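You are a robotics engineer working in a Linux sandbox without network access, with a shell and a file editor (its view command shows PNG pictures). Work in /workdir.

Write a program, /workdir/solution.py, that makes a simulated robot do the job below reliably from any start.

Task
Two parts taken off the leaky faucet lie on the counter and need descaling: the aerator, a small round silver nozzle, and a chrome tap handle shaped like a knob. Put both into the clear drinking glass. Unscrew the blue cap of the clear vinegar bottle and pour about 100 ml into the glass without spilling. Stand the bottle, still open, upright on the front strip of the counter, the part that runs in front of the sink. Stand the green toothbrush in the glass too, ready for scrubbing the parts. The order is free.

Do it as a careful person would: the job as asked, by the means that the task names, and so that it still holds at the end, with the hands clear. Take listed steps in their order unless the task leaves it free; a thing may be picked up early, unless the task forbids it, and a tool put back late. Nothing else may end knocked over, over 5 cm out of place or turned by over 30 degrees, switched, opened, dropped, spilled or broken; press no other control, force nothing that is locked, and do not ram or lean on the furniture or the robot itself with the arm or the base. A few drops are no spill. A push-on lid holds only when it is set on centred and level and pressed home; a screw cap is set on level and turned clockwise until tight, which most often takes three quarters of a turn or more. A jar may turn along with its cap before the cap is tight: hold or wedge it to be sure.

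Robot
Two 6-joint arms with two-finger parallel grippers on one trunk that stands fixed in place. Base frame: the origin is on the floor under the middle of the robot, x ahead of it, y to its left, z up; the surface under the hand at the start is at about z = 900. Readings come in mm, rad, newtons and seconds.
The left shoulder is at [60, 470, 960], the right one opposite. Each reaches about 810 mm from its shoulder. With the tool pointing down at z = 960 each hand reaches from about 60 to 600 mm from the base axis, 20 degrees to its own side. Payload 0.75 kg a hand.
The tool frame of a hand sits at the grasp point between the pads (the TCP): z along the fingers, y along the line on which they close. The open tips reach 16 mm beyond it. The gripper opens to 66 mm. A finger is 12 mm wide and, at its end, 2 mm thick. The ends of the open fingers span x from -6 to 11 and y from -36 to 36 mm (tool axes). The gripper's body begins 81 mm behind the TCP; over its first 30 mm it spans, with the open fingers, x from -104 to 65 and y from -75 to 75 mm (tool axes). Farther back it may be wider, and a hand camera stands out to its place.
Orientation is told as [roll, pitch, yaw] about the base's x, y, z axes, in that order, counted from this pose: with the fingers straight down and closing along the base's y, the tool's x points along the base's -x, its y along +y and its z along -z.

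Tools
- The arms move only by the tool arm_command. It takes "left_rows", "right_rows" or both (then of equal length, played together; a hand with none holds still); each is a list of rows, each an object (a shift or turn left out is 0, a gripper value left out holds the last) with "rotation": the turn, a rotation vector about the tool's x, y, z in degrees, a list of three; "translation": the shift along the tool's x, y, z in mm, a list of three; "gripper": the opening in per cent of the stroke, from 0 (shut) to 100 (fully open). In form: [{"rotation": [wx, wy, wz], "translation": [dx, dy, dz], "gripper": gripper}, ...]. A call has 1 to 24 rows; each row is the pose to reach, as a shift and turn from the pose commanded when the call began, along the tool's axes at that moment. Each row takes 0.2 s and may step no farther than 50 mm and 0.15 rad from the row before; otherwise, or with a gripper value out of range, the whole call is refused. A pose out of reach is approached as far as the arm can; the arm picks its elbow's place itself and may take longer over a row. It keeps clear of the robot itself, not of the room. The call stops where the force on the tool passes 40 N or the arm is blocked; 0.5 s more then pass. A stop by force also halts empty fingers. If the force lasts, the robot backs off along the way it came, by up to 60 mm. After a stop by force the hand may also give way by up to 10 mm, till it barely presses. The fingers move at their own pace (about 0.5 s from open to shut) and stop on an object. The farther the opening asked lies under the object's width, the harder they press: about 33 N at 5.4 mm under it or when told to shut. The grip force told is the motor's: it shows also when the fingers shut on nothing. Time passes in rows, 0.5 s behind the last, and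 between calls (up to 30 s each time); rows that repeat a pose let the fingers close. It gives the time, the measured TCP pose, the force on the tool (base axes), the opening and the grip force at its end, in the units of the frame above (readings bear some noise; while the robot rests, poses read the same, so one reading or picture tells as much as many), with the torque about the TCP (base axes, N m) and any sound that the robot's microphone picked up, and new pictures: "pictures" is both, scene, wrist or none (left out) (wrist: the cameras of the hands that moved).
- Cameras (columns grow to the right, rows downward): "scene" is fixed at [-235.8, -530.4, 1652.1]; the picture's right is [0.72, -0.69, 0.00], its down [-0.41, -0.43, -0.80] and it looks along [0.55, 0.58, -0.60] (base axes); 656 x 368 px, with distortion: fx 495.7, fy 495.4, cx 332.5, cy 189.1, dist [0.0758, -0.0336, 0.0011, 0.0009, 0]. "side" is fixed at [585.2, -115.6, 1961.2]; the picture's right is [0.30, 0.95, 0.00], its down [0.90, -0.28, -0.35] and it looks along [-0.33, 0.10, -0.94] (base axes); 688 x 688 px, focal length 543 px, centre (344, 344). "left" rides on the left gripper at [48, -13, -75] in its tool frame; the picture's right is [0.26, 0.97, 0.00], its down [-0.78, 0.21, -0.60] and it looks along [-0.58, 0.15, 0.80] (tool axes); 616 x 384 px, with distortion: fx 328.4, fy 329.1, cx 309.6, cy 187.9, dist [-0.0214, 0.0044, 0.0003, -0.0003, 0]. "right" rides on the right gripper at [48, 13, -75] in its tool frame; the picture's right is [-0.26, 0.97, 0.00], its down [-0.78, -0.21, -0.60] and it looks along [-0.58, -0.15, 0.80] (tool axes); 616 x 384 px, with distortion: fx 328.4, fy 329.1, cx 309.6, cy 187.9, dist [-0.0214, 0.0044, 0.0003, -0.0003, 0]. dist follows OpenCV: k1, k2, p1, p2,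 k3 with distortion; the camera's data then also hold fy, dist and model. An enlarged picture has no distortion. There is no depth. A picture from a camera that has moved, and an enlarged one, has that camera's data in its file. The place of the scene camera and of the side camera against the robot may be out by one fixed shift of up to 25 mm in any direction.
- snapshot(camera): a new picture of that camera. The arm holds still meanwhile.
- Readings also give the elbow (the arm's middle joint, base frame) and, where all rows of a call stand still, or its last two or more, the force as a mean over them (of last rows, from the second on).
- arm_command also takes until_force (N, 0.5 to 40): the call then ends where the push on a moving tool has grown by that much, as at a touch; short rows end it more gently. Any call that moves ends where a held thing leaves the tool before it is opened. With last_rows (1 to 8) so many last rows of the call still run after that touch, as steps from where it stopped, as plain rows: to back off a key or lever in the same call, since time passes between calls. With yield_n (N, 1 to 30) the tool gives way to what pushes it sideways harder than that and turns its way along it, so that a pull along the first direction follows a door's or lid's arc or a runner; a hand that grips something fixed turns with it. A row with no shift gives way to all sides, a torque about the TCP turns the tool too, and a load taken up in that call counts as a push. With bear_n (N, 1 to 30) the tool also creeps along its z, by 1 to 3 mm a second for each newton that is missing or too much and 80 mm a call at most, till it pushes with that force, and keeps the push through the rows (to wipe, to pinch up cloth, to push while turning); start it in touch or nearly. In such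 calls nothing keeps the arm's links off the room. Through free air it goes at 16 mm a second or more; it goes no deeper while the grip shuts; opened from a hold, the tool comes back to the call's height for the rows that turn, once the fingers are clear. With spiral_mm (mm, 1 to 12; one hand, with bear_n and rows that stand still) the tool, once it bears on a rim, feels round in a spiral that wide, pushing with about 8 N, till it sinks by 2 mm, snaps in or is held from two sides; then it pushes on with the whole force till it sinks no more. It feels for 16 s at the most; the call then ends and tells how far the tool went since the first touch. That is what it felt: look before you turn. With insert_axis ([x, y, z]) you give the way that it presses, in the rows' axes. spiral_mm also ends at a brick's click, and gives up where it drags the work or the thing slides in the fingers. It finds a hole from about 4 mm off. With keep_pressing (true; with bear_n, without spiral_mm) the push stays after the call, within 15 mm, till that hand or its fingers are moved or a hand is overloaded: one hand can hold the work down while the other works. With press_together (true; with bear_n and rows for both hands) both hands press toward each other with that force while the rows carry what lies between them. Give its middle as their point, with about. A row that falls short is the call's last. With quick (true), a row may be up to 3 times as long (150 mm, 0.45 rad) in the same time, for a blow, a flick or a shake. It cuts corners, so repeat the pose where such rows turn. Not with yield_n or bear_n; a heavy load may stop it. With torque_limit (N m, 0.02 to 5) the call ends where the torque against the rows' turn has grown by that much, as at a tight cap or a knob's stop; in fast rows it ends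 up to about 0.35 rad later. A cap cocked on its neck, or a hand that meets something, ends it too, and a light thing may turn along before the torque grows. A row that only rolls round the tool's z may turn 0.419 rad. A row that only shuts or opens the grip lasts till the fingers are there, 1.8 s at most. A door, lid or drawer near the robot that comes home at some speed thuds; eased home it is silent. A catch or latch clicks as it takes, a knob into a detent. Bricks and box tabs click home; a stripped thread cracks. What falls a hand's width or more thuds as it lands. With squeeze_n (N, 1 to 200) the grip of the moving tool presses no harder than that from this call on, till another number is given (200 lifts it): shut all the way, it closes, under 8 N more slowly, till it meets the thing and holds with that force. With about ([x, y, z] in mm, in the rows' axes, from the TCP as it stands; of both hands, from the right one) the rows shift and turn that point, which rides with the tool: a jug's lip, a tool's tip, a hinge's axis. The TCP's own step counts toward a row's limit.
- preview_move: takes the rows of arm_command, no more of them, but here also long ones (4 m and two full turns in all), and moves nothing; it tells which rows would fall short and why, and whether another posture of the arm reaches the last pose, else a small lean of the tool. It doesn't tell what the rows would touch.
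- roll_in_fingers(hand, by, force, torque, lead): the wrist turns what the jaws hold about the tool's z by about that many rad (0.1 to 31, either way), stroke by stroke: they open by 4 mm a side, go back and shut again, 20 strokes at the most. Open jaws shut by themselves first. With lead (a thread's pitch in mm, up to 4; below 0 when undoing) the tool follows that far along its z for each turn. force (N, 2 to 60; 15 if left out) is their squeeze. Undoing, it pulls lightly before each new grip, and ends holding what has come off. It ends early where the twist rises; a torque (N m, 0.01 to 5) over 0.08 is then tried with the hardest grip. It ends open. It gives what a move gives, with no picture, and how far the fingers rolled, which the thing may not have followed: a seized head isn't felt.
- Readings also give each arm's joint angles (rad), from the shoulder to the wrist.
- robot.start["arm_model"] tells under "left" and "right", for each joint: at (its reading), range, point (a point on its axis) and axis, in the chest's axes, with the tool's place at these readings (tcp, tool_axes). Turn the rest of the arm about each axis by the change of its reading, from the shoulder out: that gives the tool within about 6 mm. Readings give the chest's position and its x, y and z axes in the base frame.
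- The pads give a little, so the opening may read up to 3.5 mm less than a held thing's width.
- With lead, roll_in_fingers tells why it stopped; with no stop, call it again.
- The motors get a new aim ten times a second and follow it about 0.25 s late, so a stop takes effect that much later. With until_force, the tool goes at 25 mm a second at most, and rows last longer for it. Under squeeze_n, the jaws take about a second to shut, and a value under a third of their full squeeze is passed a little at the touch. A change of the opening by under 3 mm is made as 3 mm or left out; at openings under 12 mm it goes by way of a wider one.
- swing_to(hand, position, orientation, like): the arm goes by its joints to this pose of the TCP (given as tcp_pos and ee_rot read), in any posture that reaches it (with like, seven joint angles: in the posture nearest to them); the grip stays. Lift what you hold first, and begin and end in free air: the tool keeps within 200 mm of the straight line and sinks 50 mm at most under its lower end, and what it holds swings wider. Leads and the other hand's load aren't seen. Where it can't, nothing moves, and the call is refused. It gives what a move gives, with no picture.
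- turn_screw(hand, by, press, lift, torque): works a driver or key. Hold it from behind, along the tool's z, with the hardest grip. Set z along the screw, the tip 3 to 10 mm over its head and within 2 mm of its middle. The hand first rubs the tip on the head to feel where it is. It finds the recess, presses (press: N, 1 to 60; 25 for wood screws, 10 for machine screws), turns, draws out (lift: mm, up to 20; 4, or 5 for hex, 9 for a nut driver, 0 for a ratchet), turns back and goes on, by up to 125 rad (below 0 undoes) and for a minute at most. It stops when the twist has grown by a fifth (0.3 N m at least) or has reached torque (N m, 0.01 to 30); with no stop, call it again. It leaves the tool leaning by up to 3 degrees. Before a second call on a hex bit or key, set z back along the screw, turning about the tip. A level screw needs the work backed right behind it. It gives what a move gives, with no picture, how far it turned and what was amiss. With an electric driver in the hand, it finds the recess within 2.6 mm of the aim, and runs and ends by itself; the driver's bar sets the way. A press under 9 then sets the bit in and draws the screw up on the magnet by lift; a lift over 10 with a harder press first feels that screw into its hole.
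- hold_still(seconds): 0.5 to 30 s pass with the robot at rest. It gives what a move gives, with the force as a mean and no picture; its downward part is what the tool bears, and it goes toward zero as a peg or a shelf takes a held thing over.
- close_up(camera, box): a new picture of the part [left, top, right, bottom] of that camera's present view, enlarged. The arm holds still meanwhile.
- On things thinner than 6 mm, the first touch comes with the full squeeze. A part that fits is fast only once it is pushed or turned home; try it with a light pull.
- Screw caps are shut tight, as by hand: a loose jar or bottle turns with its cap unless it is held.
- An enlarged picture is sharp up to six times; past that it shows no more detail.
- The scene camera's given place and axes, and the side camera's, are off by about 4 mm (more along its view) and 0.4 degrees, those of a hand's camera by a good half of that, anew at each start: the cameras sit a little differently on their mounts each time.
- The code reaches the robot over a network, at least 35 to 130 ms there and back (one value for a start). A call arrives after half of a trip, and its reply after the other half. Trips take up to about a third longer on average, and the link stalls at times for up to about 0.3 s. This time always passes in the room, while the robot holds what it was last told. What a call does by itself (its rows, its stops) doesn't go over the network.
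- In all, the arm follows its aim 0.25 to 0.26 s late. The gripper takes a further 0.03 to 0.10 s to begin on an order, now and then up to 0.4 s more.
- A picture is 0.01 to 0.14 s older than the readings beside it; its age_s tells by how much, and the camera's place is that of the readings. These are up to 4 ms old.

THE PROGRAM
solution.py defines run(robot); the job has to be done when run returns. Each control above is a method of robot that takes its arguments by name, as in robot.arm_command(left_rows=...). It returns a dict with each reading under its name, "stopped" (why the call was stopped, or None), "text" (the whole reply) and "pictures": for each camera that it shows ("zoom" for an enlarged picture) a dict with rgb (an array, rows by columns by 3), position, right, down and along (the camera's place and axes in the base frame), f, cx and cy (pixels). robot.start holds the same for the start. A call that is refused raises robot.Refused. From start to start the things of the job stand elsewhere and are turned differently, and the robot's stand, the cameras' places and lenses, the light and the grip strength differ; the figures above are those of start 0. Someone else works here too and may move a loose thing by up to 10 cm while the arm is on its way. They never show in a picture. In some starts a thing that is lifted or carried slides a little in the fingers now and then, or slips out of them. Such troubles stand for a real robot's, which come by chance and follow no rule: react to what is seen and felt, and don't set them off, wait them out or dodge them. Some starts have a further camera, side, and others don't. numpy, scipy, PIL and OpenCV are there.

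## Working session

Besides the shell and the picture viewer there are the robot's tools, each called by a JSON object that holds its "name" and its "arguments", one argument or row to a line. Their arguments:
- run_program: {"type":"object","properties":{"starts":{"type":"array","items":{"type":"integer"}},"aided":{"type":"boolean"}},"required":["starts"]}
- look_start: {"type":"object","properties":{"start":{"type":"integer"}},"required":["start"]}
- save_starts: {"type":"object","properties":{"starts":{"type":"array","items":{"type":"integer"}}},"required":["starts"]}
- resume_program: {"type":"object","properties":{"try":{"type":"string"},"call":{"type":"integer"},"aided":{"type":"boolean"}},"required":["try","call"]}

Start 0 reads:
clock: 0.0
left_tcp_pos: [300.3, 470.2, 1157.7]
left_ee_rot: [0.002, 0.009, 0.002]
left_wrist_force: [0.1, -0.7, -0.4]
left_moment: [0.04, 0.01, -0.01]
left_grip_width: 65.9
left_gripper_force: 0.1
left_joint angles: [0.002, -0.335, 0.0, 1.587, -0.002, 1.901, 0.002]
left_elbow: [17.0, 469.9, 1263.0]
right_tcp_pos: [300.2, -470.6, 1158.8]
right_ee_rot: [-0.002, 0.005, 0.0]
right_wrist_force: [-0.1, -0.7, 0.0]
right_moment: [-0.01, 0.02, 0.01]
right_grip_width: 65.9
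right_gripper_force: 0.0
right_joint angles: [-0.002, -0.337, 0.0, 1.583, -0.002, 1.901, -0.002]
right_elbow: [17.1, -469.9, 1263.1]
chest position: [0.1, -0.0, 960.0]
chest axes: [[1.0, 0.0, 0.0], [0.0, 1.0, 0.0], [0.0, 0.0, 1.0]]
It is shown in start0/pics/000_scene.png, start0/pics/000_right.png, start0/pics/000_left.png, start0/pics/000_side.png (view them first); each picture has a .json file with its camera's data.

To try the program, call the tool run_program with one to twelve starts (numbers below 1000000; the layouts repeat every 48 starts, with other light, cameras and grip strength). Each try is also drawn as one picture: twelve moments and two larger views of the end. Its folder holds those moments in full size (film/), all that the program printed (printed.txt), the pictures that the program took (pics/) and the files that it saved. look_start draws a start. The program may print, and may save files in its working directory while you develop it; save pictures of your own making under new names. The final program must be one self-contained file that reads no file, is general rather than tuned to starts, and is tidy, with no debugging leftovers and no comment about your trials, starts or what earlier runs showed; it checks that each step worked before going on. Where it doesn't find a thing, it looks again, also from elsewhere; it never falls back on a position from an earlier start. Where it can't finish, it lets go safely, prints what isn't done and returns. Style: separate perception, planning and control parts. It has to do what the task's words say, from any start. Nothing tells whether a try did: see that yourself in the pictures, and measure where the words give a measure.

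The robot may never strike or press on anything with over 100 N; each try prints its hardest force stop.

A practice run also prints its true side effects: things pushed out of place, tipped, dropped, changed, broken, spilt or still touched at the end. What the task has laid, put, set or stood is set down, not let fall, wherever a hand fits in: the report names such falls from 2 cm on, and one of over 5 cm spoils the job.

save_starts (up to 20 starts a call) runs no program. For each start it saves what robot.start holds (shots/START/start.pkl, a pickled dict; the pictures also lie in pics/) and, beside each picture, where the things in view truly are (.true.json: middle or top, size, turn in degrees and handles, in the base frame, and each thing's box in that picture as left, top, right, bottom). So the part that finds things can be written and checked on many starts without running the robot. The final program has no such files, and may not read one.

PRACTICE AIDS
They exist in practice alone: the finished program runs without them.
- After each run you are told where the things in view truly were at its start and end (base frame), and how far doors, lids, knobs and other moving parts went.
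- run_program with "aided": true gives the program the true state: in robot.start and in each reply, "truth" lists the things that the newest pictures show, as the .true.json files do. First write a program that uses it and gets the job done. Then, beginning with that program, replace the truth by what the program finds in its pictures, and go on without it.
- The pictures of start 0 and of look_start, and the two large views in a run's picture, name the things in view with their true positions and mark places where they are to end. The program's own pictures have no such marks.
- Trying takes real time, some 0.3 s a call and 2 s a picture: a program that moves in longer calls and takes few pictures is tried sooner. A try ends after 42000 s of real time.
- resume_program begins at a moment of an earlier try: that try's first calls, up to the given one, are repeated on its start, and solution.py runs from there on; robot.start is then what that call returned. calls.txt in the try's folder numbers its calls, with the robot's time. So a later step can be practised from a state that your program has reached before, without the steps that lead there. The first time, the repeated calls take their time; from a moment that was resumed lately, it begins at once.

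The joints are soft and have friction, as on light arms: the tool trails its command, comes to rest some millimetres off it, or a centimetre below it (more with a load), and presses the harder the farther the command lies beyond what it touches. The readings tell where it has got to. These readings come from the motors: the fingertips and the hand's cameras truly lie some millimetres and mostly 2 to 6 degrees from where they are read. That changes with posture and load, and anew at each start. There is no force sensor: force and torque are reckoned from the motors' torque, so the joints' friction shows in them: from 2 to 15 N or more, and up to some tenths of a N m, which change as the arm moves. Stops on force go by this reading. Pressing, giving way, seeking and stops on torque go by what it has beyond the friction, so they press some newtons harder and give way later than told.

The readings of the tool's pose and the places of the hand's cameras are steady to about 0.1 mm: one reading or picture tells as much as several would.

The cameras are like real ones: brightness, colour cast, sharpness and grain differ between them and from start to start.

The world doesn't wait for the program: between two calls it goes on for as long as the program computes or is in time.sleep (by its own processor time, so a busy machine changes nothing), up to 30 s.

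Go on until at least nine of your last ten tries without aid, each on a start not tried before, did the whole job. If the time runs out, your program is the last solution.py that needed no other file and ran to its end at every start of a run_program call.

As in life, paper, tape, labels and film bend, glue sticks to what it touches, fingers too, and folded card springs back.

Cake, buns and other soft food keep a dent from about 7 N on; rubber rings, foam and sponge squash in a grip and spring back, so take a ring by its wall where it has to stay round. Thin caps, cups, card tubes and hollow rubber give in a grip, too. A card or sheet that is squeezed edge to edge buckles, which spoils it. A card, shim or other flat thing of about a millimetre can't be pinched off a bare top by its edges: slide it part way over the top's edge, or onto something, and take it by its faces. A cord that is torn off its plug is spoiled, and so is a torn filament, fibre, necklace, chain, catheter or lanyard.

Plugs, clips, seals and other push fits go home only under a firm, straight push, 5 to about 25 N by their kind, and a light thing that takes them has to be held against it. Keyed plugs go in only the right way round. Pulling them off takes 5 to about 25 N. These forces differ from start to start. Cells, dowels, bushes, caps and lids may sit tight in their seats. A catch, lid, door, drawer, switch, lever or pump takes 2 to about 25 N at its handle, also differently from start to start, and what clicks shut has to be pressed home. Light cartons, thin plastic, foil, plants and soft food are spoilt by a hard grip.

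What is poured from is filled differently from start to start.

```bash
cd /workdir; ls -laR . | head -50; for f in start0/pics/*.json; do echo $f; cat $f; echo; done; nproc; free -g; python3 -c "import cv2, scipy, numpy, sys; print(cv2.__version__, scipy.__version__, numpy.__version__, sys.version)"; pip list 2>/dev/null
```

```text
.:
total 16
drwxr-xr-x  4 agent agent 4096 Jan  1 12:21 .
drwxr-xr-x 22 root  root  4096 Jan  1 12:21 ..
drwxr-xr-x  2 agent agent 4096 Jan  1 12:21 pics
drwxr-xr-x  3 agent agent 4096 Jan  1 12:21 start0

./pics:
total 8
drwxr-xr-x 2 agent agent 4096 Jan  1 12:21 .
drwxr-xr-x 4 agent agent 4096 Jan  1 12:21 ..

./start0:
total 12
drwxr-xr-x 3 agent agent 4096 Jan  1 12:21 .
drwxr-xr-x 4 agent agent 4096 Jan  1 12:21 ..
drwxr-xr-x 2 agent agent 4096 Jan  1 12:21 pics

./start0/pics:
total 1572
drwxr-xr-x 2 agent agent   4096 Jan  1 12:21 .
drwxr-xr-x 3 agent agent   4096 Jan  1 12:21 ..
-rw-r--r-- 1 agent agent    274 Jan  1  1970 000_left.json
-rw-r--r-- 1 agent agent 266527 Jan  1  1970 000_left.png
-rw-r--r-- 1 agent agent    278 Jan  1  1970 000_right.json
-rw-r--r-- 1 agent agent 234755 Jan  1  1970 000_right.png
-rw-r--r-- 1 agent agent    276 Jan  1  1970 000_scene.json
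-rw-r--r-- 1 agent agent 391443 Jan  1  1970 000_scene.png
-rw-r--r-- 1 agent agent    196 Jan  1  1970 000_side.json
-rw-r--r-- 1 agent agent 680574 Jan  1  1970 000_side.png
start0/pics/000_left.json
{"position": [254.4, 458.0, 1232.2], "right": [-0.2563, 0.9666, 0.0035], "down": [0.7808, 0.2048, 0.5903], "along": [0.5699, 0.154, -0.8071], "f": 328.4, "cx": 309.6, "cy": 187.9, "fy": 329.1, "dist": [-0.0214, 0.0044, 0.0003, -0.0003, 0], "model": "radial", "age_s": 0.114}
start0/pics/000_right.json
{"position": [252.8, -458.1, 1233.8], "right": [0.2571, 0.9664, -0.0028], "down": [0.7785, -0.2053, 0.5932], "along": [0.5727, -0.1547, -0.8051], "f": 328.4, "cx": 309.6, "cy": 187.9, "fy": 329.1, "dist": [-0.0214, 0.0044, 0.0003, -0.0003, 0], "model": "radial", "age_s": 0.113}
start0/pics/000_scene.json
{"position": [-235.8, -530.4, 1652.1], "right": [0.7244, -0.6893, 0.0], "down": [-0.4132, -0.4343, -0.8004], "along": [0.5517, 0.5798, -0.5995], "f": 495.7, "cx": 332.5, "cy": 189.1, "fy": 495.4, "dist": [0.0758, -0.0336, 0.0011, 0.0009, 0], "model": "radial", "age_s": 0.107}
start0/pics/000_side.json
{"position": [585.2, -115.6, 1961.2], "right": [0.2983, 0.9545, 0.0], "down": [0.8956, -0.2799, -0.3458], "along": [-0.3301, 0.1032, -0.9383], "f": 543.3, "cx": 344.0, "cy": 344.0, "age_s": 0.105}
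2
               total        used        free      shared  buff/cache   available
Mem:               3           0           3           0           0           3
Swap:              0           0           0
4.12.0 1.16.1 2.3.5 3.13.15 (main, Aug  5 2026, 12:25:43) [GCC 15.3.0]
```

View /workdir/start0/pics/000_scene.png

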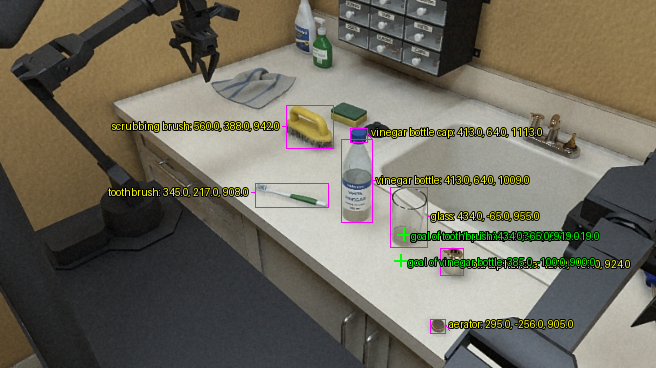

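View /workdir/start0/pics/000_side.png

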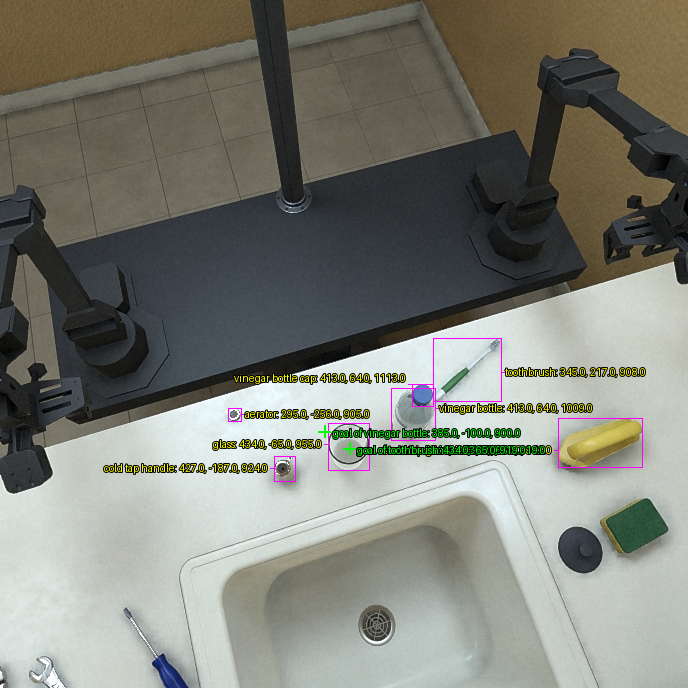

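View /workdir/start0/pics/000_left.png

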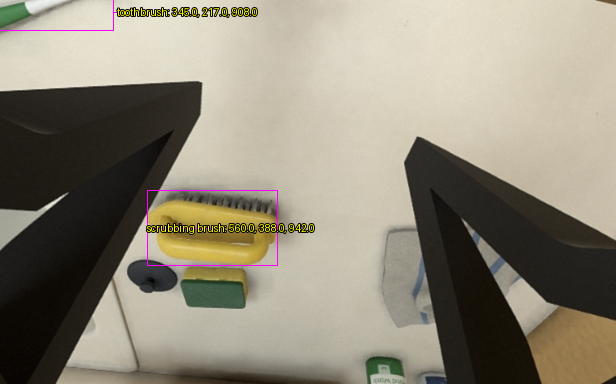

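View /workdir/start0/pics/000_right.png

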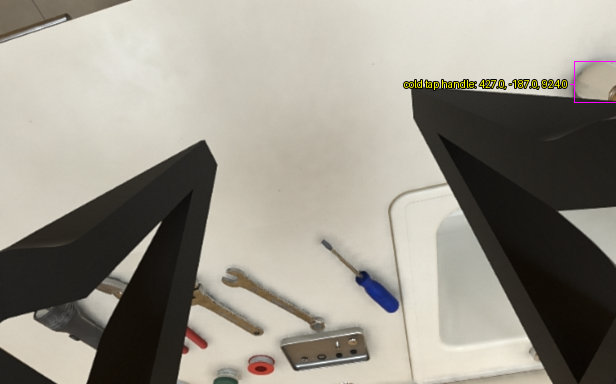

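{"name": "save_starts", "arguments": {
  "starts": [0,1,2,3,4,5,6,7,8,9,10,11,12,13,14,15,16,17,18,19]
}}

```text
shots/0: start.pkl, pics/000_scene.true.json, pics/000_right.true.json, pics/000_left.true.json, pics/000_side.true.json
shots/1: start.pkl, pics/000_scene.true.json, pics/000_right.true.json, pics/000_left.true.json, pics/000_side.true.json
shots/2: start.pkl, pics/000_scene.true.json, pics/000_right.true.json, pics/000_left.true.json, pics/000_side.true.json
shots/3: start.pkl, pics/000_scene.true.json, pics/000_right.true.json, pics/000_left.true.json, pics/000_side.true.json
shots/4: start.pkl, pics/000_scene.true.json, pics/000_right.true.json, pics/000_left.true.json, pics/000_side.true.json
shots/5: start.pkl, pics/000_scene.true.json, pics/000_right.true.json, pics/000_left.true.json, pics/000_side.true.json
shots/6: start.pkl, pics/000_scene.true.json, pics/000_right.true.json, pics/000_left.true.json, pics/000_side.true.json
shots/7: start.pkl, pics/000_scene.true.json, pics/000_right.true.json, pics/000_left.true.json, pics/000_side.true.json
shots/8: start.pkl, pics/000_scene.true.json, pics/000_right.true.json, pics/000_left.true.json, pics/000_side.true.json
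shots/9: start.pkl, pics/000_scene.true.json, pics/000_right.true.json, pics/000_left.true.json, pics/000_side.true.json
shots/10: start.pkl, pics/000_scene.true.json, pics/000_right.true.json, pics/000_left.true.json, pics/000_side.true.json
shots/11: start.pkl, pics/000_scene.true.json, pics/000_right.true.json, pics/000_left.true.json, pics/000_side.true.json
shots/12: start.pkl, pics/000_scene.true.json, pics/000_right.true.json, pics/000_left.true.json, pics/000_side.true.json
shots/13: start.pkl, pics/000_scene.true.json, pics/000_right.true.json, pics/000_left.true.json, pics/000_side.true.json
shots/14: start.pkl, pics/000_scene.true.json, pics/000_right.true.json, pics/000_left.true.json, pics/000_side.true.json
shots/15: start.pkl, pics/000_scene.true.json, pics/000_right.true.json, pics/000_left.true.json, pics/000_side.true.json
shots/16: start.pkl, pics/000_scene.true.json, pics/000_right.true.json, pics/000_left.true.json, pics/000_side.true.json
shots/17: start.pkl, pics/000_scene.true.json, pics/000_right.true.json, pics/000_left.true.json, pics/000_side.true.json
shots/18: start.pkl, pics/000_scene.true.json, pics/000_right.true.json, pics/000_left.true.json, pics/000_side.true.json
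shots/19: start.pkl, pics/000_scene.true.json, pics/000_right.true.json, pics/000_left.true.json, pics/000_side.true.json
```

```bash
cd /workdir; ls -R shots/0 shots/1; cat shots/0/pics/000_scene.true.json; echo; python3 -c "
import pickle
d=pickle.load(open('shots/0/start.pkl','rb'))
for k,v in d.items():
    if k=='pictures':
        for c,p in v.items(): print(c,{a:(b if a!='rgb' else b.shape) for a,b in p.items()})
    else: print(k,repr(v))
"
```

```text
shots/0:
pics
start.pkl

shots/0/pics:
000_left.json
000_left.png
000_left.true.json
000_right.json
000_right.png
000_right.true.json
000_scene.json
000_scene.png
000_scene.true.json
000_side.json
000_side.png
000_side.true.json

shots/1:
pics
start.pkl

shots/1/pics:
000_left.json
000_left.png
000_left.true.json
000_right.json
000_right.png
000_right.true.json
000_scene.json
000_scene.png
000_scene.true.json
000_side.json
000_side.png
000_side.true.json
{"time_s": 0.0, "things": [{"name": "aerator", "centre": [295.0, -256.0, 905.0], "size": [25.0, 25.0, 10.0], "yaw": 157.0, "tilt": 0, "foot_top_z": [900.0, 910.0], "box": [430, 319, 445, 333]}, {"name": "glass", "centre": [434.0, -65.0, 955.0], "size": [72.0, 70.0, 110.0], "yaw": -43.0, "tilt": 0, "foot_top_z": [900.0, 1010.0], "box": [390, 187, 427, 247]}, {"name": "cold tap handle", "centre": [427.0, -187.0, 924.0], "size": [46.0, 38.0, 48.0], "yaw": 129.0, "tilt": 0, "foot_top_z": [900.0, 948.0], "box": [440, 248, 463, 275]}, {"name": "vinegar bottle", "centre": [413.0, 64.0, 1009.0], "size": [66.0, 66.0, 218.0], "yaw": -51.0, "tilt": 0, "foot_top_z": [900.0, 1118.0], "box": [341, 139, 372, 222]}, {"name": "counter front strip", "top": [385.0, -100.0, 900.0], "size": [2000.0, 260.0], "yaw": -90.0}, {"name": "toothbrush", "centre": [345.0, 217.0, 908.0], "size":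 [190.0, 15.0, 17.0], "yaw": 114.0, "tilt": 0, "foot_top_z": [900.0, 917.0], "handles": [[361.0, 182.0, 904.0]], "box": [255, 183, 328, 207]}, {"name": "scrubbing brush", "centre": [560.0, 388.0, 942.0], "size": [163.0, 63.0, 84.0], "yaw": -87.0, "tilt": 0, "foot_top_z": [900.0, 984.0], "handles": [[559.0, 398.0, 975.0]], "box": [286, 105, 333, 148]}, {"name": "vinegar bottle cap", "centre": [413.0, 64.0, 1113.0], "size": [32.0, 32.0, 16.0], "yaw": -51.0, "tilt": 0, "foot_top_z": [1105.0, 1121.0], "box": [350, 128, 367, 142]}]}
stopped None
text 'clock: 0.0\nleft_tcp_pos: [300.3, 470.2, 1157.7]\nleft_ee_rot: [0.002, 0.009, 0.002]\nleft_wrist_force: [0.1, -0.7, -0.4]\nleft_moment: [0.04, 0.01, -0.01]\nleft_grip_width: 65.9\nleft_gripper_force: 0.1\nleft_joint angles: [0.002, -0.335, 0.0, 1.587, -0.002, 1.901, 0.002]\nleft_elbow: [17.0, 469.9, 1263.0]\nright_tcp_pos: [300.2, -470.6, 1158.8]\nright_ee_rot: [-0.002, 0.005, 0.0]\nright_wrist_force: [-0.1, -0.7, 0.0]\nright_moment: [-0.01, 0.02, 0.01]\nright_grip_width: 65.9\nright_gripper_force: 0.0\nright_joint angles: [-0.002, -0.337, 0.0, 1.583, -0.002, 1.901, -0.002]\nright_elbow: [17.1, -469.9, 1263.1]\nchest position: [0.1, -0.0, 960.0]\nchest axes: [[1.0, 0.0, 0.0], [0.0, 1.0, 0.0], [0.0, 0.0, 1.0]]'
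clock 0.0
left_tcp_pos [300.3, 470.2, 1157.7]
left_ee_rot [0.002, 0.009, 0.002]
left_wrist_force [0.1, -0.7, -0.4]
left_moment [0.04, 0.01, -0.01]
left_grip_width 65.9
left_gripper_force 0.1
left_joint angles [0.002, -0.335, 0.0, 1.587, -0.002, 1.901, 0.002]
left_elbow [17.0, 469.9, 1263.0]
right_tcp_pos [300.2, -470.6, 1158.8]
right_ee_rot [-0.002, 0.005, 0.0]
right_wrist_force [-0.1, -0.7, 0.0]
right_moment [-0.01, 0.02, 0.01]
right_grip_width 65.9
right_gripper_force 0.0
right_joint angles [-0.002, -0.337, 0.0, 1.583, -0.002, 1.901, -0.002]
right_elbow [17.1, -469.9, 1263.1]
chest position [0.1, -0.0, 960.0]
chest axes [[1.0, 0.0, 0.0], [0.0, 1.0, 0.0], [0.0, 0.0, 1.0]]
scene {'position': array([-235.8, -530.4, 1652.1]), 'right': array([ 0.7244, -0.6893,  0.    ]), 'down': array([-0.4132, -0.4343, -0.8004]), 'along': array([ 0.5517,  0.5798, -0.5995]), 'f': 495.7, 'cx': 332.5, 'cy': 189.1, 'fy': 495.4, 'dist': array([ 0.0758, -0.0336,  0.0011,  0.0009,  0.    ]), 'model': 'radial', 'age_s': 0.107, 'rgb': (368, 656, 3)}
right {'position': array([ 252.8, -458.1, 1233.8]), 'right': array([ 0.2571,  0.9664, -0.0028]), 'down': array([ 0.7785, -0.2053,  0.5932]), 'along': array([ 0.5727, -0.1547, -0.8051]), 'f': 328.4, 'cx': 309.6, 'cy': 187.9, 'fy': 329.1, 'dist': array([-0.0214,  0.0044,  0.0003, -0.0003,  0.    ]), 'model': 'radial', 'age_s': 0.113, 'rgb': (384, 616, 3)}
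left {'position': array([ 254.4,  458. , 1232.2]), 'right': array([-0.2563,  0.9666,  0.0035]), 'down': array([0.7808, 0.2048, 0.5903]), 'along': array([ 0.5699,  0.154 , -0.8071]), 'f': 328.4, 'cx': 309.6, 'cy': 187.9, 'fy': 329.1, 'dist': array([-0.0214,  0.0044,  0.0003, -0.0003,  0.    ]), 'model': 'radial', 'age_s': 0.114, 'rgb': (384, 616, 3)}
side {'position': array([ 585.2, -115.6, 1961.2]), 'right': array([0.2983, 0.9545, 0.    ]), 'down': array([ 0.8956, -0.2799, -0.3458]), 'along': array([-0.3301,  0.1032, -0.9383]), 'f': 543.3, 'cx': 344.0, 'cy': 344.0, 'age_s': 0.105, 'rgb': (688, 688, 3)}
arm_model {'left': {'at': [0.00087, -0.33598, 0.0, 1.58616, -0.00209, 1.90084, 0.00105], 'range': [[-3.05433, 3.05433], [-1.81514, 1.22173], [0.0, 0.0], [0.03491, 3.10669], [-3.05433, 3.05433], [-1.8326, 2.19911], [-3.05433, 3.05433]], 'point': [[60.0, 470.0, -48.0], [60.0, 470.0, 0.0], [60.0, 470.0, 0.0], [17.3, 470.0, 302.9], [207.1, 469.9, 365.9], [302.0, 469.8, 397.4], [301.0, 470.0, 292.6]], 'axis': [[0.0, 0.0, -1.0], [0.0009, 1.0, 0.0], [0.0, 0.0, 0.0], [0.0009, 1.0, 0.0], [-0.9491, 0.0008, -0.3151], [0.0002, 1.0, 0.0019], [0.0095, -0.0019, 1.0]], 'slides': [False, False, False, False, False, False, False], 'tcp': [300.2, 470.2, 197.7], 'tool_axes': [[-1.0, -0.0016, 0.0087], [-0.0016, 1.0, 0.002], [-0.0087, 0.0019, -1.0]]}, 'right': {'at': [-0.00122, -0.33667, 0.0, 1.58301, -0.00122, 1.90119, -0.00244], 'range': [[-3.05433, 3.05433], [-1.81514, 1.22173], [0.0, 0.0], [0.03491, 3.10669], [-3.05433, 3.05433], [-1.8326, 2.19911], [-3.05433, 3.05433]], 'point': [[60.0, -470.0, -48.1], [60.0, -470.0, 0.0], [60.0, -470.0, 0.0], [17.1, -470.0, 302.8], [206.7, -470.2, 366.6], [301.5, -470.3, 398.5], [300.8, -470.4, 293.7]], 'axis': [[0.0, 0.0, 1.0], [0.0011, 1.0, 0.0], [0.0,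 0.0, 0.0], [0.0011, 1.0, 0.0], [0.9478, -0.0011, 0.3187], [0.0015, 1.0, -0.0011], [-0.006, -0.0011, -1.0]], 'slides': [False, False, False, False, False, False, False], 'tcp': [300.3, -470.5, 198.7], 'tool_axes': [[-1.0, -0.0002, 0.0052], [-0.0002, 1.0, -0.0011], [-0.0052, -0.0011, -1.0]]}}
```

{"name": "save_starts", "arguments": {
  "starts": [20,21,22,23,24,25,26,27,28,29,30,31,32,33,34,35]
}}

```text
shots/20: start.pkl, pics/000_scene.true.json, pics/000_right.true.json, pics/000_left.true.json, pics/000_side.true.json
shots/21: start.pkl, pics/000_scene.true.json, pics/000_right.true.json, pics/000_left.true.json, pics/000_side.true.json
shots/22: start.pkl, pics/000_scene.true.json, pics/000_right.true.json, pics/000_left.true.json, pics/000_side.true.json
shots/23: start.pkl, pics/000_scene.true.json, pics/000_right.true.json, pics/000_left.true.json, pics/000_side.true.json
shots/24: start.pkl, pics/000_scene.true.json, pics/000_right.true.json, pics/000_left.true.json, pics/000_side.true.json
shots/25: start.pkl, pics/000_scene.true.json, pics/000_right.true.json, pics/000_left.true.json, pics/000_side.true.json
shots/26: start.pkl, pics/000_scene.true.json, pics/000_right.true.json, pics/000_left.true.json, pics/000_side.true.json
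shots/27: start.pkl, pics/000_scene.true.json, pics/000_right.true.json, pics/000_left.true.json, pics/000_side.true.json
shots/28: start.pkl, pics/000_scene.true.json, pics/000_right.true.json, pics/000_left.true.json, pics/000_side.true.json
shots/29: start.pkl, pics/000_scene.true.json, pics/000_right.true.json, pics/000_left.true.json, pics/000_side.true.json
shots/30: start.pkl, pics/000_scene.true.json, pics/000_right.true.json, pics/000_left.true.json, pics/000_side.true.json
shots/31: start.pkl, pics/000_scene.true.json, pics/000_right.true.json, pics/000_left.true.json, pics/000_side.true.json
shots/32: start.pkl, pics/000_scene.true.json, pics/000_right.true.json, pics/000_left.true.json, pics/000_side.true.json
shots/33: start.pkl, pics/000_scene.true.json, pics/000_right.true.json, pics/000_left.true.json, pics/000_side.true.json
shots/34: start.pkl, pics/000_scene.true.json, pics/000_right.true.json, pics/000_left.true.json, pics/000_side.true.json
shots/35: start.pkl, pics/000_scene.true.json, pics/000_right.true.json, pics/000_left.true.json, pics/000_side.true.json
```

```bash
cd /workdir; cat > summ.py <<'E'
import pickle,json,glob,os
for s in sorted(int(x) for x in os.listdir('shots')):
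    d=pickle.load(open(f'shots/{s}/start.pkl','rb'))
    T={}
    for f in glob.glob(f'shots/{s}/pics/*.true.json'):
        for t in json.load(open(f))['things']: T[t['name']]=t
    print(s,list(d['pictures']), d['pictures']['scene']['position'], d['pictures']['scene']['rgb'].shape, d['pictures']['scene']['f'], d['pictures']['left']['rgb'].shape, d['pictures']['left']['f'], d['pictures'].get('side',{}).get('position'), d['left_tcp_pos'])
    for n,t in sorted(T.items()):
        print('    ',n,t.get('centre',t.get('top')),t['size'],t['yaw'],t.get('tilt'),t.get('handles',''))
E
python3 summ.py | head -230
```

```text
0 ['scene', 'right', 'left', 'side'] [-235.8 -530.4 1652.1] (368, 656, 3) 495.7 (384, 616, 3) 328.4 [ 585.2 -115.6 1961.2] [300.3, 470.2, 1157.7]
     aerator [295.0, -256.0, 905.0] [25.0, 25.0, 10.0] 157.0 0 
     cold tap handle [427.0, -187.0, 924.0] [46.0, 38.0, 48.0] 129.0 0 
     counter front strip [385.0, -100.0, 900.0] [2000.0, 260.0] -90.0 None 
     glass [434.0, -65.0, 955.0] [72.0, 70.0, 110.0] -43.0 0 
     scrubbing brush [560.0, 388.0, 942.0] [163.0, 63.0, 84.0] -87.0 0 [[559.0, 398.0, 975.0]]
     toothbrush [345.0, 217.0, 908.0] [190.0, 15.0, 17.0] 114.0 0 [[361.0, 182.0, 904.0]]
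     vinegar bottle [413.0, 64.0, 1009.0] [66.0, 66.0, 218.0] -51.0 0 
     vinegar bottle cap [413.0, 64.0, 1113.0] [32.0, 32.0, 16.0] -51.0 0 
1 ['scene', 'right', 'left', 'side'] [ 750.   665.5 1569.7] (368, 656, 3) 474.4 (384, 616, 3) 328.4 [ 503.2  183.  1993.9] [300.4, 469.9, 1158.0]
     aerator [541.0, -166.0, 905.0] [25.0, 25.0, 10.0] -2.0 0 
     cold tap handle [408.0, -205.0, 924.0] [46.0, 38.0, 48.0] 41.0 0 
     counter front strip [435.0, -50.0, 900.0] [2000.0, 260.0] -90.0 None 
     glass [398.0, 13.0, 955.0] [72.0, 70.0, 110.0] 51.0 0 
     scrubbing brush [610.0, 478.0, 942.0] [163.0, 63.0, 84.0] -87.0 0 [[609.0, 488.0, 975.0]]
     toothbrush [362.0, 264.0, 908.0] [190.0, 15.0, 17.0] -126.0 0 [[384.0, 295.0, 904.0]]
     vinegar bottle [428.0, 116.0, 1009.0] [66.0, 66.0, 218.0] 2.0 0 
     vinegar bottle cap [428.0, 116.0, 1113.0] [32.0, 32.0, 16.0] 2.0 0 
2 ['scene', 'right', 'left', 'side'] [-284.4  457.4 1672.8] (368, 656, 3) 480.2 (384, 616, 3) 328.4 [ 329.4 -255.3 1991.7] [299.8, 470.0, 1158.2]
     aerator [478.0, -117.0, 905.0] [25.0, 25.0, 10.0] -43.0 0 
     cold tap handle [285.0, -57.0, 924.0] [46.0, 38.0, 48.0] -116.0 0 
     counter front strip [385.0, 0.0, 900.0] [2000.0, 260.0] -90.0 None 
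     glass [424.0, 34.0, 955.0] [72.0, 70.0, 110.0] -95.0 0 
     scrubbing brush [560.0, 532.0, 942.0] [163.0, 63.0, 84.0] -87.0 0 [[559.0, 542.0, 975.0]]
     toothbrush [314.0, 318.0, 908.0] [190.0, 15.0, 17.0] -77.0 0 [[306.0, 355.0, 904.0]]
     vinegar bottle [417.0, 176.0, 1009.0] [66.0, 66.0, 218.0] -158.0 0 
     vinegar bottle cap [417.0, 176.0, 1113.0] [32.0, 32.0, 16.0] -158.0 0 
3 ['scene', 'right', 'left', 'side'] [ 930.4  793.7 1908.8] (368, 656, 3) 498.4 (384, 616, 3) 328.4 [ 222.9   -4.6 2022. ] [300.2, 469.8, 1158.4]
     aerator [465.0, -223.0, 905.0] [25.0, 25.0, 10.0] 95.0 0 
     cold tap handle [384.0, -140.0, 924.0] [46.0, 38.0, 48.0] -100.0 0 
     counter front strip [435.0, -50.0, 900.0] [2000.0, 260.0] -90.0 None 
     glass [466.0, -71.0, 955.0] [72.0, 70.0, 110.0] -24.0 0 
     scrubbing brush [555.0, 403.0, 942.0] [163.0, 63.0, 84.0] -87.0 0 [[554.0, 413.0, 975.0]]
     toothbrush [491.0, 215.0, 908.0] [190.0, 15.0, 17.0] -29.0 0 [[457.0, 233.0, 904.0]]
     vinegar bottle [439.0, 97.0, 1009.0] [66.0, 66.0, 218.0] -106.0 0 
     vinegar bottle cap [439.0, 97.0, 1113.0] [32.0, 32.0, 16.0] -106.0 0 
4 ['scene', 'right', 'left', 'side'] [ 214.7 -589.9 1795.4] (368, 656, 3) 498.4 (384, 616, 3) 328.4 [ 216.2  202.5 1996.6] [300.4, 470.3, 1158.0]
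     aerator [540.0, -170.0, 905.0] [25.0, 25.0, 10.0] -83.0 0 
     cold tap handle [373.0, -28.0, 924.0] [46.0, 38.0, 48.0] -120.0 0 
     counter front strip [435.0, 50.0, 900.0] [2000.0, 260.0] -90.0 None 
     glass [490.0, -79.0, 955.0] [72.0, 70.0, 110.0] 21.0 0 
     scrubbing brush [567.0, 503.0, 942.0] [163.0, 63.0, 84.0] -87.0 0 [[566.0, 513.0, 975.0]]
     toothbrush [369.0, 248.0, 908.0] [190.0, 15.0, 17.0] 76.0 0 [[360.0, 211.0, 904.0]]
     vinegar bottle [472.0, 35.0, 1009.0] [66.0, 66.0, 218.0] -66.0 0 
5 ['scene', 'right', 'left', 'side'] [ 674.2  613.2 1674.9] (368, 656, 3) 410.0 (384, 616, 3) 328.4 [  68.4  178.9 1974.9] [300.3, 469.8, 1158.4]
     aerator [396.0, -139.0, 905.0] [25.0, 25.0, 10.0] -102.0 0 
     cold tap handle [421.0, -235.0, 924.0] [46.0, 38.0, 48.0] 13.0 0 
     counter front strip [385.0, 0.0, 900.0] [2000.0, 260.0] -90.0 None 
     glass [455.0, -17.0, 955.0] [72.0, 70.0, 110.0] 114.0 0 
     scrubbing brush [560.0, 399.0, 942.0] [163.0, 63.0, 84.0] -87.0 0 [[559.0, 409.0, 975.0]]
     toothbrush [431.0, 305.0, 908.0] [190.0, 15.0, 17.0] -128.0 0 [[454.0, 335.0, 904.0]]
     vinegar bottle [371.0, 154.0, 1009.0] [66.0, 66.0, 218.0] 125.0 0 
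     vinegar bottle cap [371.0, 154.0, 1113.0] [32.0, 32.0, 16.0] 125.0 0 
6 ['scene', 'right', 'left', 'side'] [-167.5 -530.  1693.4] (368, 656, 3) 498.4 (384, 616, 3) 328.4 [  51.4   37.2 1995.8] [300.1, 469.9, 1158.6]
     aerator [340.0, -168.0, 905.0] [25.0, 25.0, 10.0] -65.0 0 
     cold tap handle [374.0, -107.0, 924.0] [46.0, 38.0, 48.0] 82.0 0 
     counter front strip [385.0, -50.0, 900.0] [2000.0, 260.0] -90.0 None 
     glass [393.0, 11.0, 955.0] [72.0, 70.0, 110.0] -144.0 0 
     scrubbing brush [560.0, 514.0, 942.0] [163.0, 63.0, 84.0] -87.0 0 [[559.0, 524.0, 975.0]]
     toothbrush [386.0, 357.0, 908.0] [190.0, 15.0, 17.0] -157.0 0 [[421.0, 372.0, 904.0]]
     vinegar bottle [424.0, 112.0, 1009.0] [66.0, 66.0, 218.0] 90.0 0 
     vinegar bottle cap [424.0, 112.0, 1113.0] [32.0, 32.0, 16.0] 90.0 0 
7 ['scene', 'right', 'left', 'side'] [ 311.5  536.3 1850.7] (368, 656, 3) 446.3 (384, 616, 3) 328.4 [ 473.6 -136.5 1997.9] [300.6, 470.1, 1158.1]
     aerator [372.0, -139.0, 905.0] [25.0, 25.0, 10.0] 73.0 0 
     cold tap handle [317.0, -253.0, 924.0] [46.0, 38.0, 48.0] -71.0 0 
     counter front strip [385.0, 0.0, 900.0] [2000.0, 260.0] -90.0 None 
     glass [412.0, -2.0, 955.0] [72.0, 70.0, 110.0] -125.0 0 
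     scrubbing brush [503.0, 453.0, 942.0] [163.0, 63.0, 84.0] -87.0 0 [[502.0, 463.0, 975.0]]
     toothbrush [339.0, 194.0, 908.0] [190.0, 15.0, 17.0] -12.0 0 [[302.0, 202.0, 904.0]]
     vinegar bottle [462.0, 111.0, 1009.0] [66.0, 66.0, 218.0] -157.0 0 
     vinegar bottle cap [462.0, 111.0, 1113.0] [32.0, 32.0, 16.0] -157.0 0 
8 ['scene', 'right', 'left', 'side'] [-162.5 -845.7 1965.1] (368, 656, 3) 498.4 (384, 616, 3) 328.4 [ 276.1   79.4 2050.7] [300.8, 469.9, 1158.6]
     aerator [310.0, -10.0, 905.0] [25.0, 25.0, 10.0] 180.0 0 
     cold tap handle [309.0, -173.0, 924.0] [46.0, 38.0, 48.0] -139.0 0 
     counter front strip [385.0, 100.0, 900.0] [2000.0, 260.0] -90.0 None 
     glass [468.0, -98.0, 955.0] [72.0, 70.0, 110.0] 147.0 0 
     scrubbing brush [506.0, 553.0, 942.0] [163.0, 63.0, 84.0] -87.0 0 [[505.0, 563.0, 975.0]]
     toothbrush [337.0, 382.0, 908.0] [190.0, 15.0, 17.0] -39.0 0 [[308.0, 406.0, 904.0]]
     vinegar bottle [428.0, 212.0, 1009.0] [66.0, 66.0, 218.0] -62.0 0 
     vinegar bottle cap [428.0, 212.0, 1113.0] [32.0, 32.0, 16.0] -62.0 0 
9 ['scene', 'right', 'left', 'side'] [ 915.5 -163.3 1761.4] (368, 656, 3) 478.6 (384, 616, 3) 328.4 [ 301.7 -142.3 2015.7] [300.7, 470.7, 1158.0]
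     aerator [504.0, -83.0, 905.0] [25.0, 25.0, 10.0] -99.0 0 
     cold tap handle [490.0, -187.0, 924.0] [46.0, 38.0, 48.0] -109.0 0 
     counter front strip [385.0, 0.0, 900.0] [2000.0, 260.0] -90.0 None 
     glass [396.0, -76.0, 955.0] [72.0, 70.0, 110.0] -45.0 0 
     scrubbing brush [560.0, 493.0, 942.0] [163.0, 63.0, 84.0] -87.0 0 [[559.0, 503.0, 975.0]]
     toothbrush [326.0, 237.0, 908.0] [190.0, 15.0, 17.0] -125.0 0 [[348.0, 268.0, 904.0]]
     vinegar bottle [407.0, 72.0, 1009.0] [66.0, 66.0, 218.0] 14.0 0 
     vinegar bottle cap [407.0, 72.0, 1113.0] [32.0, 32.0, 16.0] 14.0 0 
10 ['scene', 'right', 'left', 'side'] [ 806.   646.6 1618.4] (368, 656, 3) 487.9 (384, 616, 3) 328.4 [  86.8 -129.  1972.8] [300.3, 469.9, 1158.2]
     aerator [457.0, -182.0, 905.0] [25.0, 25.0, 10.0] 105.0 0 
     cold tap handle [541.0, -274.0, 924.0] [46.0, 38.0, 48.0] -21.0 0 
     counter front strip [485.0, -100.0, 900.0] [2000.0, 260.0] -90.0 None 
     glass [457.0, -38.0, 955.0] [72.0, 70.0, 110.0] -72.0 0 
     scrubbing brush [660.0, 460.0, 942.0] [163.0, 63.0, 84.0] -87.0 0 [[659.0, 470.0, 975.0]]
     toothbrush [423.0, 258.0, 908.0] [190.0, 15.0, 17.0] -148.0 0 [[455.0, 278.0, 904.0]]
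     vinegar bottle [567.0, 117.0, 1009.0] [66.0, 66.0, 218.0] -122.0 0 
     vinegar bottle cap [567.0, 117.0, 1113.0] [32.0, 32.0, 16.0] -122.0 0 
11 ['scene', 'right', 'left', 'side'] [ 528.6 -491.6 1852.1] (368, 656, 3) 392.1 (384, 616, 3) 328.4 [ 199.2   82.  2022.2] [300.3, 469.9, 1158.4]
     aerator [347.0, -326.0, 905.0] [25.0, 25.0, 10.0] -115.0 0 
     cold tap handle [489.0, -199.0, 924.0] [46.0, 38.0, 48.0] 138.0 0 
     counter front strip [435.0, -50.0, 900.0] [2000.0, 260.0] -90.0 None 
     glass [334.0, -75.0, 955.0] [72.0, 70.0, 110.0] 105.0 0 
     scrubbing brush [560.0, 403.0, 942.0] [163.0, 63.0, 84.0] -87.0 0 [[559.0, 413.0, 975.0]]
     toothbrush [385.0, 341.0, 908.0] [190.0, 15.0, 17.0] -124.0 0 [[406.0, 373.0, 904.0]]
     vinegar bottle [483.0, -33.0, 1009.0] [66.0, 66.0, 218.0] 59.0 0 
12 ['scene', 'right', 'left', 'side'] [ 823.5  474.4 1667.1] (368, 656, 3) 498.4 (384, 616, 3) 328.4 [ 145.6  210.8 1991.9] [300.4, 470.3, 1158.0]
     aerator [403.0, -275.0, 905.0] [25.0, 25.0, 10.0] 9.0 0 
     cold tap handle [276.0, -157.0, 924.0] [46.0, 38.0, 48.0] 27.0 0 
     counter front strip [385.0, 50.0, 900.0] [2000.0, 260.0] -90.0 None 
     glass [496.0, -33.0, 955.0] [72.0, 70.0, 110.0] 157.0 0 
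     scrubbing brush [560.0, 454.0, 942.0] [163.0, 63.0, 84.0] -87.0 0 [[559.0, 464.0, 975.0]]
     toothbrush [315.0, 190.0, 908.0] [190.0, 15.0, 17.0] -146.0 0 [[346.0, 212.0, 904.0]]
     vinegar bottle [371.0, 19.0, 1009.0] [66.0, 66.0, 218.0] 163.0 0 
13 ['scene', 'right', 'left', 'side'] [ 967.4  196.2 1841.4] (368, 656, 3) 498.4 (384, 616, 3) 328.4 [ 255.   205.3 2006.3] [300.3, 469.8, 1157.9]
     aerator [541.0, -292.0, 905.0] [25.0, 25.0, 10.0] -136.0 0 
     cold tap handle [508.0, -223.0, 924.0] [46.0, 38.0, 48.0] 54.0 0 
     counter front strip [485.0, -100.0, 900.0] [2000.0, 260.0] -90.0 None 
     glass [553.0, -15.0, 955.0] [72.0, 70.0, 110.0] 170.0 0 
     scrubbing brush [660.0, 455.0, 942.0] [163.0, 63.0, 84.0] -87.0 0 [[659.0, 465.0, 975.0]]
     toothbrush [536.0, 295.0, 908.0] [190.0, 15.0, 17.0] 93.0 0 [[538.0, 257.0, 904.0]]
     vinegar bottle [514.0, 110.0, 1009.0] [66.0, 66.0, 218.0] -121.0 0 
     vinegar bottle cap [514.0, 110.0, 1113.0] [32.0, 32.0, 16.0] -121.0 0 
14 ['scene', 'right', 'left', 'side'] [ 617.8  692.7 1675.6] (368, 656, 3) 470.8 (384, 616, 3) 328.4 [ 326.6  -99.8 2050.1] [300.3, 470.2, 1157.9]
     aerator [470.0, -407.0, 905.0] [25.0, 25.0, 10.0] 69.0 0 
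     cold tap handle [338.0, -350.0, 924.0] [46.0, 38.0, 48.0] 128.0 0 
     counter front strip [435.0, -50.0, 900.0] [2000.0, 260.0] -90.0 None 
     glass [538.0, -138.0, 955.0] [72.0, 70.0, 110.0] 63.0 0 
     scrubbing brush [610.0, 347.0, 942.0] [163.0, 63.0, 84.0] -87.0 0 [[609.0, 357.0, 975.0]]
     toothbrush [441.0, 169.0, 908.0] [190.0, 15.0, 17.0] 163.0 0 [[477.0, 158.0, 904.0]]
     vinegar bottle [478.0, -38.0, 1009.0] [66.0, 66.0, 218.0] 4.0 0 
15 ['scene', 'right', 'left', 'side'] [1021.8  796.6 1820.7] (368, 656, 3) 498.4 (384, 616, 3) 328.4 [ 244.7  211.3 1998.6] [300.1, 470.0, 1157.8]
     aerator [498.0, -272.0, 905.0] [25.0, 25.0, 10.0] 156.0 0 
     cold tap handle [427.0, -97.0, 924.0] [46.0, 38.0, 48.0] -138.0 0 
     counter front strip [435.0, -50.0, 900.0] [2000.0, 260.0] -90.0 None 
     glass [530.0, -90.0, 955.0] [72.0, 70.0, 110.0] 32.0 0 
     scrubbing brush [610.0, 433.0, 942.0] [163.0, 63.0, 84.0] -87.0 0 [[609.0, 443.0, 975.0]]
     toothbrush [365.0, 254.0, 908.0] [190.0, 15.0, 17.0] -148.0 0 [[397.0, 274.0, 904.0]]
     vinegar bottle [490.0, 129.0, 1009.0] [66.0, 66.0, 218.0] -179.0 0 
     vinegar bottle cap [490.0, 129.0, 1113.0] [32.0, 32.0, 16.0] -179.0 0 
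16 ['scene', 'right', 'left', 'side'] [-167.9  912.5 1859.6] (368, 656, 3) 498.4 (384, 616, 3) 328.4 [ 142.4 -177.5 2001.3] [300.2, 469.9, 1158.5]
     aerator [420.0, -51.0, 905.0] [25.0, 25.0, 10.0] 42.0 0 
     cold tap handle [275.0, -102.0, 924.0] [46.0, 38.0, 48.0] 162.0 0 
     counter front strip [385.0, 0.0, 900.0] [2000.0, 260.0] -90.0 None 
     glass [417.0, 32.0, 955.0] [72.0, 70.0, 110.0] -126.0 0 
     scrubbing brush [560.0, 533.0, 942.0] [163.0, 63.0, 84.0] -87.0 0 [[559.0, 543.0, 975.0]]
     toothbrush [407.0, 270.0, 908.0] [190.0, 15.0, 17.0] 11.0 0 [[370.0, 263.0, 904.0]]
     vinegar bottle [381.0, 157.0, 1009.0] [66.0, 66.0, 218.0] 114.0 0 
     vinegar bottle cap [381.0, 157.0, 1113.0] [32.0, 32.0, 16.0] 114.0 0 
17 ['scene', 'right', 'left', 'side'] [ 392.6  603.3 1783.7] (368, 656, 3) 464.6 (384, 616, 3) 328.4 [ 205.1 -262.5 1983.3] [300.5, 470.5, 1157.6]
     aerator [370.0, -300.0, 905.0] [25.0, 25.0, 10.0] 149.0 0 
     cold tap handle [314.0, -117.0, 924.0] [46.0, 38.0, 48.0] -65.0 0 
     counter front strip [385.0, -100.0, 900.0] [2000.0, 260.0] -90.0 None 
     glass [403.0, -114.0, 955.0] [72.0, 70.0, 110.0] 109.0 0 
     scrubbing brush [560.0, 387.0, 942.0] [163.0, 63.0, 84.0] -87.0 0 [[559.0, 397.0, 975.0]]
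     toothbrush [434.0, 194.0, 908.0] [190.0, 15.0, 17.0] 171.0 0 [[472.0, 188.0, 904.0]]
     vinegar bottle [413.0, 89.0, 1009.0] [66.0, 66.0, 218.0] -15.0 0 
     vinegar bottle cap [413.0, 89.0, 1113.0] [32.0, 32.0, 16.0] -15.0 0 
18 ['scene', 'right', 'left', 'side'] [1092.9  382.  1684.3] (368, 656, 3) 498.4 (384, 616, 3) 328.4 [ 653.6   54.2 2032.4] [300.3, 470.7, 1157.9]
     aerator [628.0, -374.0, 905.0] [25.0, 25.0, 10.0] -122.0 0 
     cold tap handle [501.0, -132.0, 924.0] [46.0, 38.0, 48.0] -15.0 0 
     counter front strip [535.0, -150.0, 900.0] [2000.0, 260.0] -90.0 None 
     glass [644.0, -103.0, 955.0] [72.0, 70.0, 110.0] -109.0 0 
     toothbrush [490.0, 301.0, 908.0] [190.0, 15.0, 17.0] 63.0 0 [[473.0, 267.0, 904.0]]
     vinegar bottle [540.0, 54.0, 1009.0] [66.0, 66.0, 218.0] -141.0 0 
19 ['scene', 'right', 'left', 'side'] [1068.3 -196.3 1778.4] (368, 656, 3) 498.4 (384, 616, 3) 328.4 [ 398.5  -50.4 2046.3] [300.6, 470.6, 1158.4]
     aerator [550.0, -110.0, 905.0] [25.0, 25.0, 10.0] -14.0 0 
     cold tap handle [536.0, -289.0, 924.0] [46.0, 38.0, 48.0] -103.0 0 
     counter front strip [535.0, 50.0, 900.0] [2000.0, 260.0] -90.0 None 
     glass [520.0, -190.0, 955.0] [72.0, 70.0, 110.0] 174.0 0 
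     toothbrush [580.0, 322.0, 908.0] [190.0, 15.0, 17.0] 65.0 0 [[564.0, 287.0, 904.0]]
     vinegar bottle [525.0, 180.0, 1009.0] [66.0, 66.0, 218.0] 85.0 0 
     vinegar bottle cap [525.0, 180.0, 1113.0] [32.0, 32.0, 16.0] 85.0 0 
20 ['scene', 'right', 'left', 'side'] [ 346.  -669.5 1741.1] (368, 656, 3) 414.8 (384, 616, 3) 328.4 [ 412.7  221.5 2013.2] [300.4, 470.3, 1158.4]
     aerator [498.0, -312.0, 905.0] [25.0, 25.0, 10.0] 114.0 0 
     cold tap handle [460.0, -132.0, 924.0] [46.0, 38.0, 48.0] 133.0 0 
     counter front strip [485.0, 0.0, 900.0] [2000.0, 260.0] -90.0 None 
     glass [575.0, -198.0, 955.0] [72.0, 70.0, 110.0] 134.0 0 
     scrubbing brush [614.0, 453.0, 942.0] [163.0, 63.0, 84.0] -87.0 0 [[613.0, 463.0, 975.0]]
     toothbrush [490.0, 289.0, 908.0] [190.0, 15.0, 17.0] -29.0 0 [[457.0, 307.0, 904.0]]
     vinegar bottle [555.0, -26.0, 1009.0] [66.0, 66.0, 218.0] 112.0 0 
21 ['scene', 'right', 'left', 'side'] [ 935.  -466.6 1651.4] (368, 656, 3) 498.4 (384, 616, 3) 328.4 [ 318.1  -82.4 2038.2] [300.6, 469.7, 1158.0]
     aerator [360.0, -25.0, 905.0] [25.0, 25.0, 10.0] 149.0 0 
     cold tap handle [454.0, -151.0, 924.0] [46.0, 38.0, 48.0] 166.0 0 
     counter front strip [385.0, -50.0, 900.0] [2000.0, 260.0] -90.0 None 
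     glass [457.0, -53.0, 955.0] [72.0, 70.0, 110.0] 134.0 0 
     scrubbing brush [560.0, 506.0, 942.0] [163.0, 63.0, 84.0] -87.0 0 [[559.0, 516.0, 975.0]]
     toothbrush [499.0, 387.0, 908.0] [190.0, 15.0, 17.0] 170.0 0 [[536.0, 381.0, 904.0]]
     vinegar bottle [422.0, 113.0, 1009.0] [66.0, 66.0, 218.0] -91.0 0 
     vinegar bottle cap [422.0, 113.0, 1113.0] [32.0, 32.0, 16.0] -91.0 0 
22 ['scene', 'right', 'left', 'side'] [ 533.7 -665.9 1699.9] (368, 656, 3) 451.0 (384, 616, 3) 328.4 [ 425.8   25.6 2025.1] [300.7, 470.0, 1158.6]
     aerator [528.0, -206.0, 905.0] [25.0, 25.0, 10.0] 137.0 0 
     cold tap handle [371.0, -301.0, 924.0] [46.0, 38.0, 48.0] 80.0 0 
     counter front strip [435.0, -150.0, 900.0] [2000.0, 260.0] -90.0 None 
     glass [506.0, -64.0, 955.0] [72.0, 70.0, 110.0] -42.0 0 
     scrubbing brush [610.0, 411.0, 942.0] [163.0, 63.0, 84.0] -87.0 0 [[609.0, 421.0, 975.0]]
     toothbrush [389.0, 238.0, 908.0] [190.0, 15.0, 17.0] -81.0 0 [[383.0, 275.0, 904.0]]
     vinegar bottle [482.0, 50.0, 1009.0] [66.0, 66.0, 218.0] -72.0 0 
23 ['scene', 'right', 'left', 'side'] [ 917.2 -324.5 1805.8] (368, 656, 3) 498.4 (384, 616, 3) 328.4 [ 433.4 -105.1 2104.9] [280.8, 216.7, 1224.7]
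     aerator [323.0, -53.0, 905.0] [25.0, 25.0, 10.0] -21.0 0 
     cold tap handle [378.0, -195.0, 924.0] [46.0, 38.0, 48.0] -111.0 0 
     counter front strip [385.0, 50.0, 900.0] [2000.0, 260.0] -90.0 None 
     glass [451.0, -105.0, 955.0] [72.0, 70.0, 110.0] 124.0 0 
     toothbrush [426.0, 496.0, 908.0] [190.0, 15.0, 17.0] -125.0 0 [[447.0, 527.0, 904.0]]
     vinegar bottle [377.0, 209.0, 1009.0] [66.0, 66.0, 218.0] 83.0 0 
     vinegar bottle cap [377.0, 209.0, 1113.0] [32.0, 32.0, 16.0] 83.0 0 
24 ['scene', 'right', 'left', 'side'] [ 296.1 -666.1 1774.6] (368, 656, 3) 498.4 (384, 616, 3) 328.4 [ 331.9 -127.  2047.3] [300.7, 470.5, 1158.0]
     aerator [307.0, -136.0, 905.0] [25.0, 25.0, 10.0] 17.0 0 
     cold tap handle [377.0, -143.0, 924.0] [46.0, 38.0, 48.0] -23.0 0 
     counter front strip [385.0, -100.0, 900.0] [2000.0, 260.0] -90.0 None 
     glass [493.0, -43.0, 955.0] [72.0, 70.0, 110.0] -159.0 0 
     scrubbing brush [560.0, 461.0, 942.0] [163.0, 63.0, 84.0] -87.0 0 [[559.0, 471.0, 975.0]]
     toothbrush [481.0, 322.0, 908.0] [190.0, 15.0, 17.0] -83.0 0 [[476.0, 360.0, 904.0]]
     vinegar bottle [430.0, 78.0, 1009.0] [66.0, 66.0, 218.0] 170.0 0 
     vinegar bottle cap [430.0, 78.0, 1113.0] [32.0, 32.0, 16.0] 170.0 0 
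25 ['scene', 'right', 'left', 'side'] [ 702.1 -598.3 1628.2] (368, 656, 3) 396.9 (384, 616, 3) 328.4 [ 232.5  246.6 1992.1] [300.2, 470.3, 1158.2]
     aerator [383.0, -368.0, 905.0] [25.0, 25.0, 10.0] 128.0 0 
     cold tap handle [280.0, -202.0, 924.0] [46.0, 38.0, 48.0] 79.0 0 
     counter front strip [385.0, -50.0, 900.0] [2000.0, 260.0] -90.0 None 
     glass [442.0, -52.0, 955.0] [72.0, 70.0, 110.0] 83.0 0 
     scrubbing brush [513.0, 403.0, 942.0] [163.0, 63.0, 84.0] -87.0 0 [[512.0, 413.0, 975.0]]
     toothbrush [339.0, 265.0, 908.0] [190.0, 15.0, 17.0] 150.0 0 [[372.0, 246.0, 904.0]]
     vinegar bottle [401.0, 73.0, 1009.0] [66.0, 66.0, 218.0] 165.0 0 
     vinegar bottle cap [401.0, 73.0, 1113.0] [32.0, 32.0, 16.0] 165.0 0 
26 ['scene', 'right', 'left', 'side'] [ 991.5  436.6 1645.6] (368, 656, 3) 490.7 (384, 616, 3) 328.4 [ 195.8 -131.7 2072.7] [300.2, 470.0, 1158.1]
     aerator [456.0, -256.0, 905.0] [25.0, 25.0, 10.0] -82.0 0 
     cold tap handle [450.0, -111.0, 924.0] [46.0, 38.0, 48.0] -135.0 0 
     counter front strip [435.0, -50.0, 900.0] [2000.0, 260.0] -90.0 None 
     glass [442.0, -16.0, 955.0] [72.0, 70.0, 110.0] -175.0 0 
     scrubbing brush [610.0, 519.0, 942.0] [163.0, 63.0, 84.0] -87.0 0 [[609.0, 529.0, 975.0]]Exception ignored on flushing sys.stdout:
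BrokenPipeError: [Errno 32] Broken pipe
```

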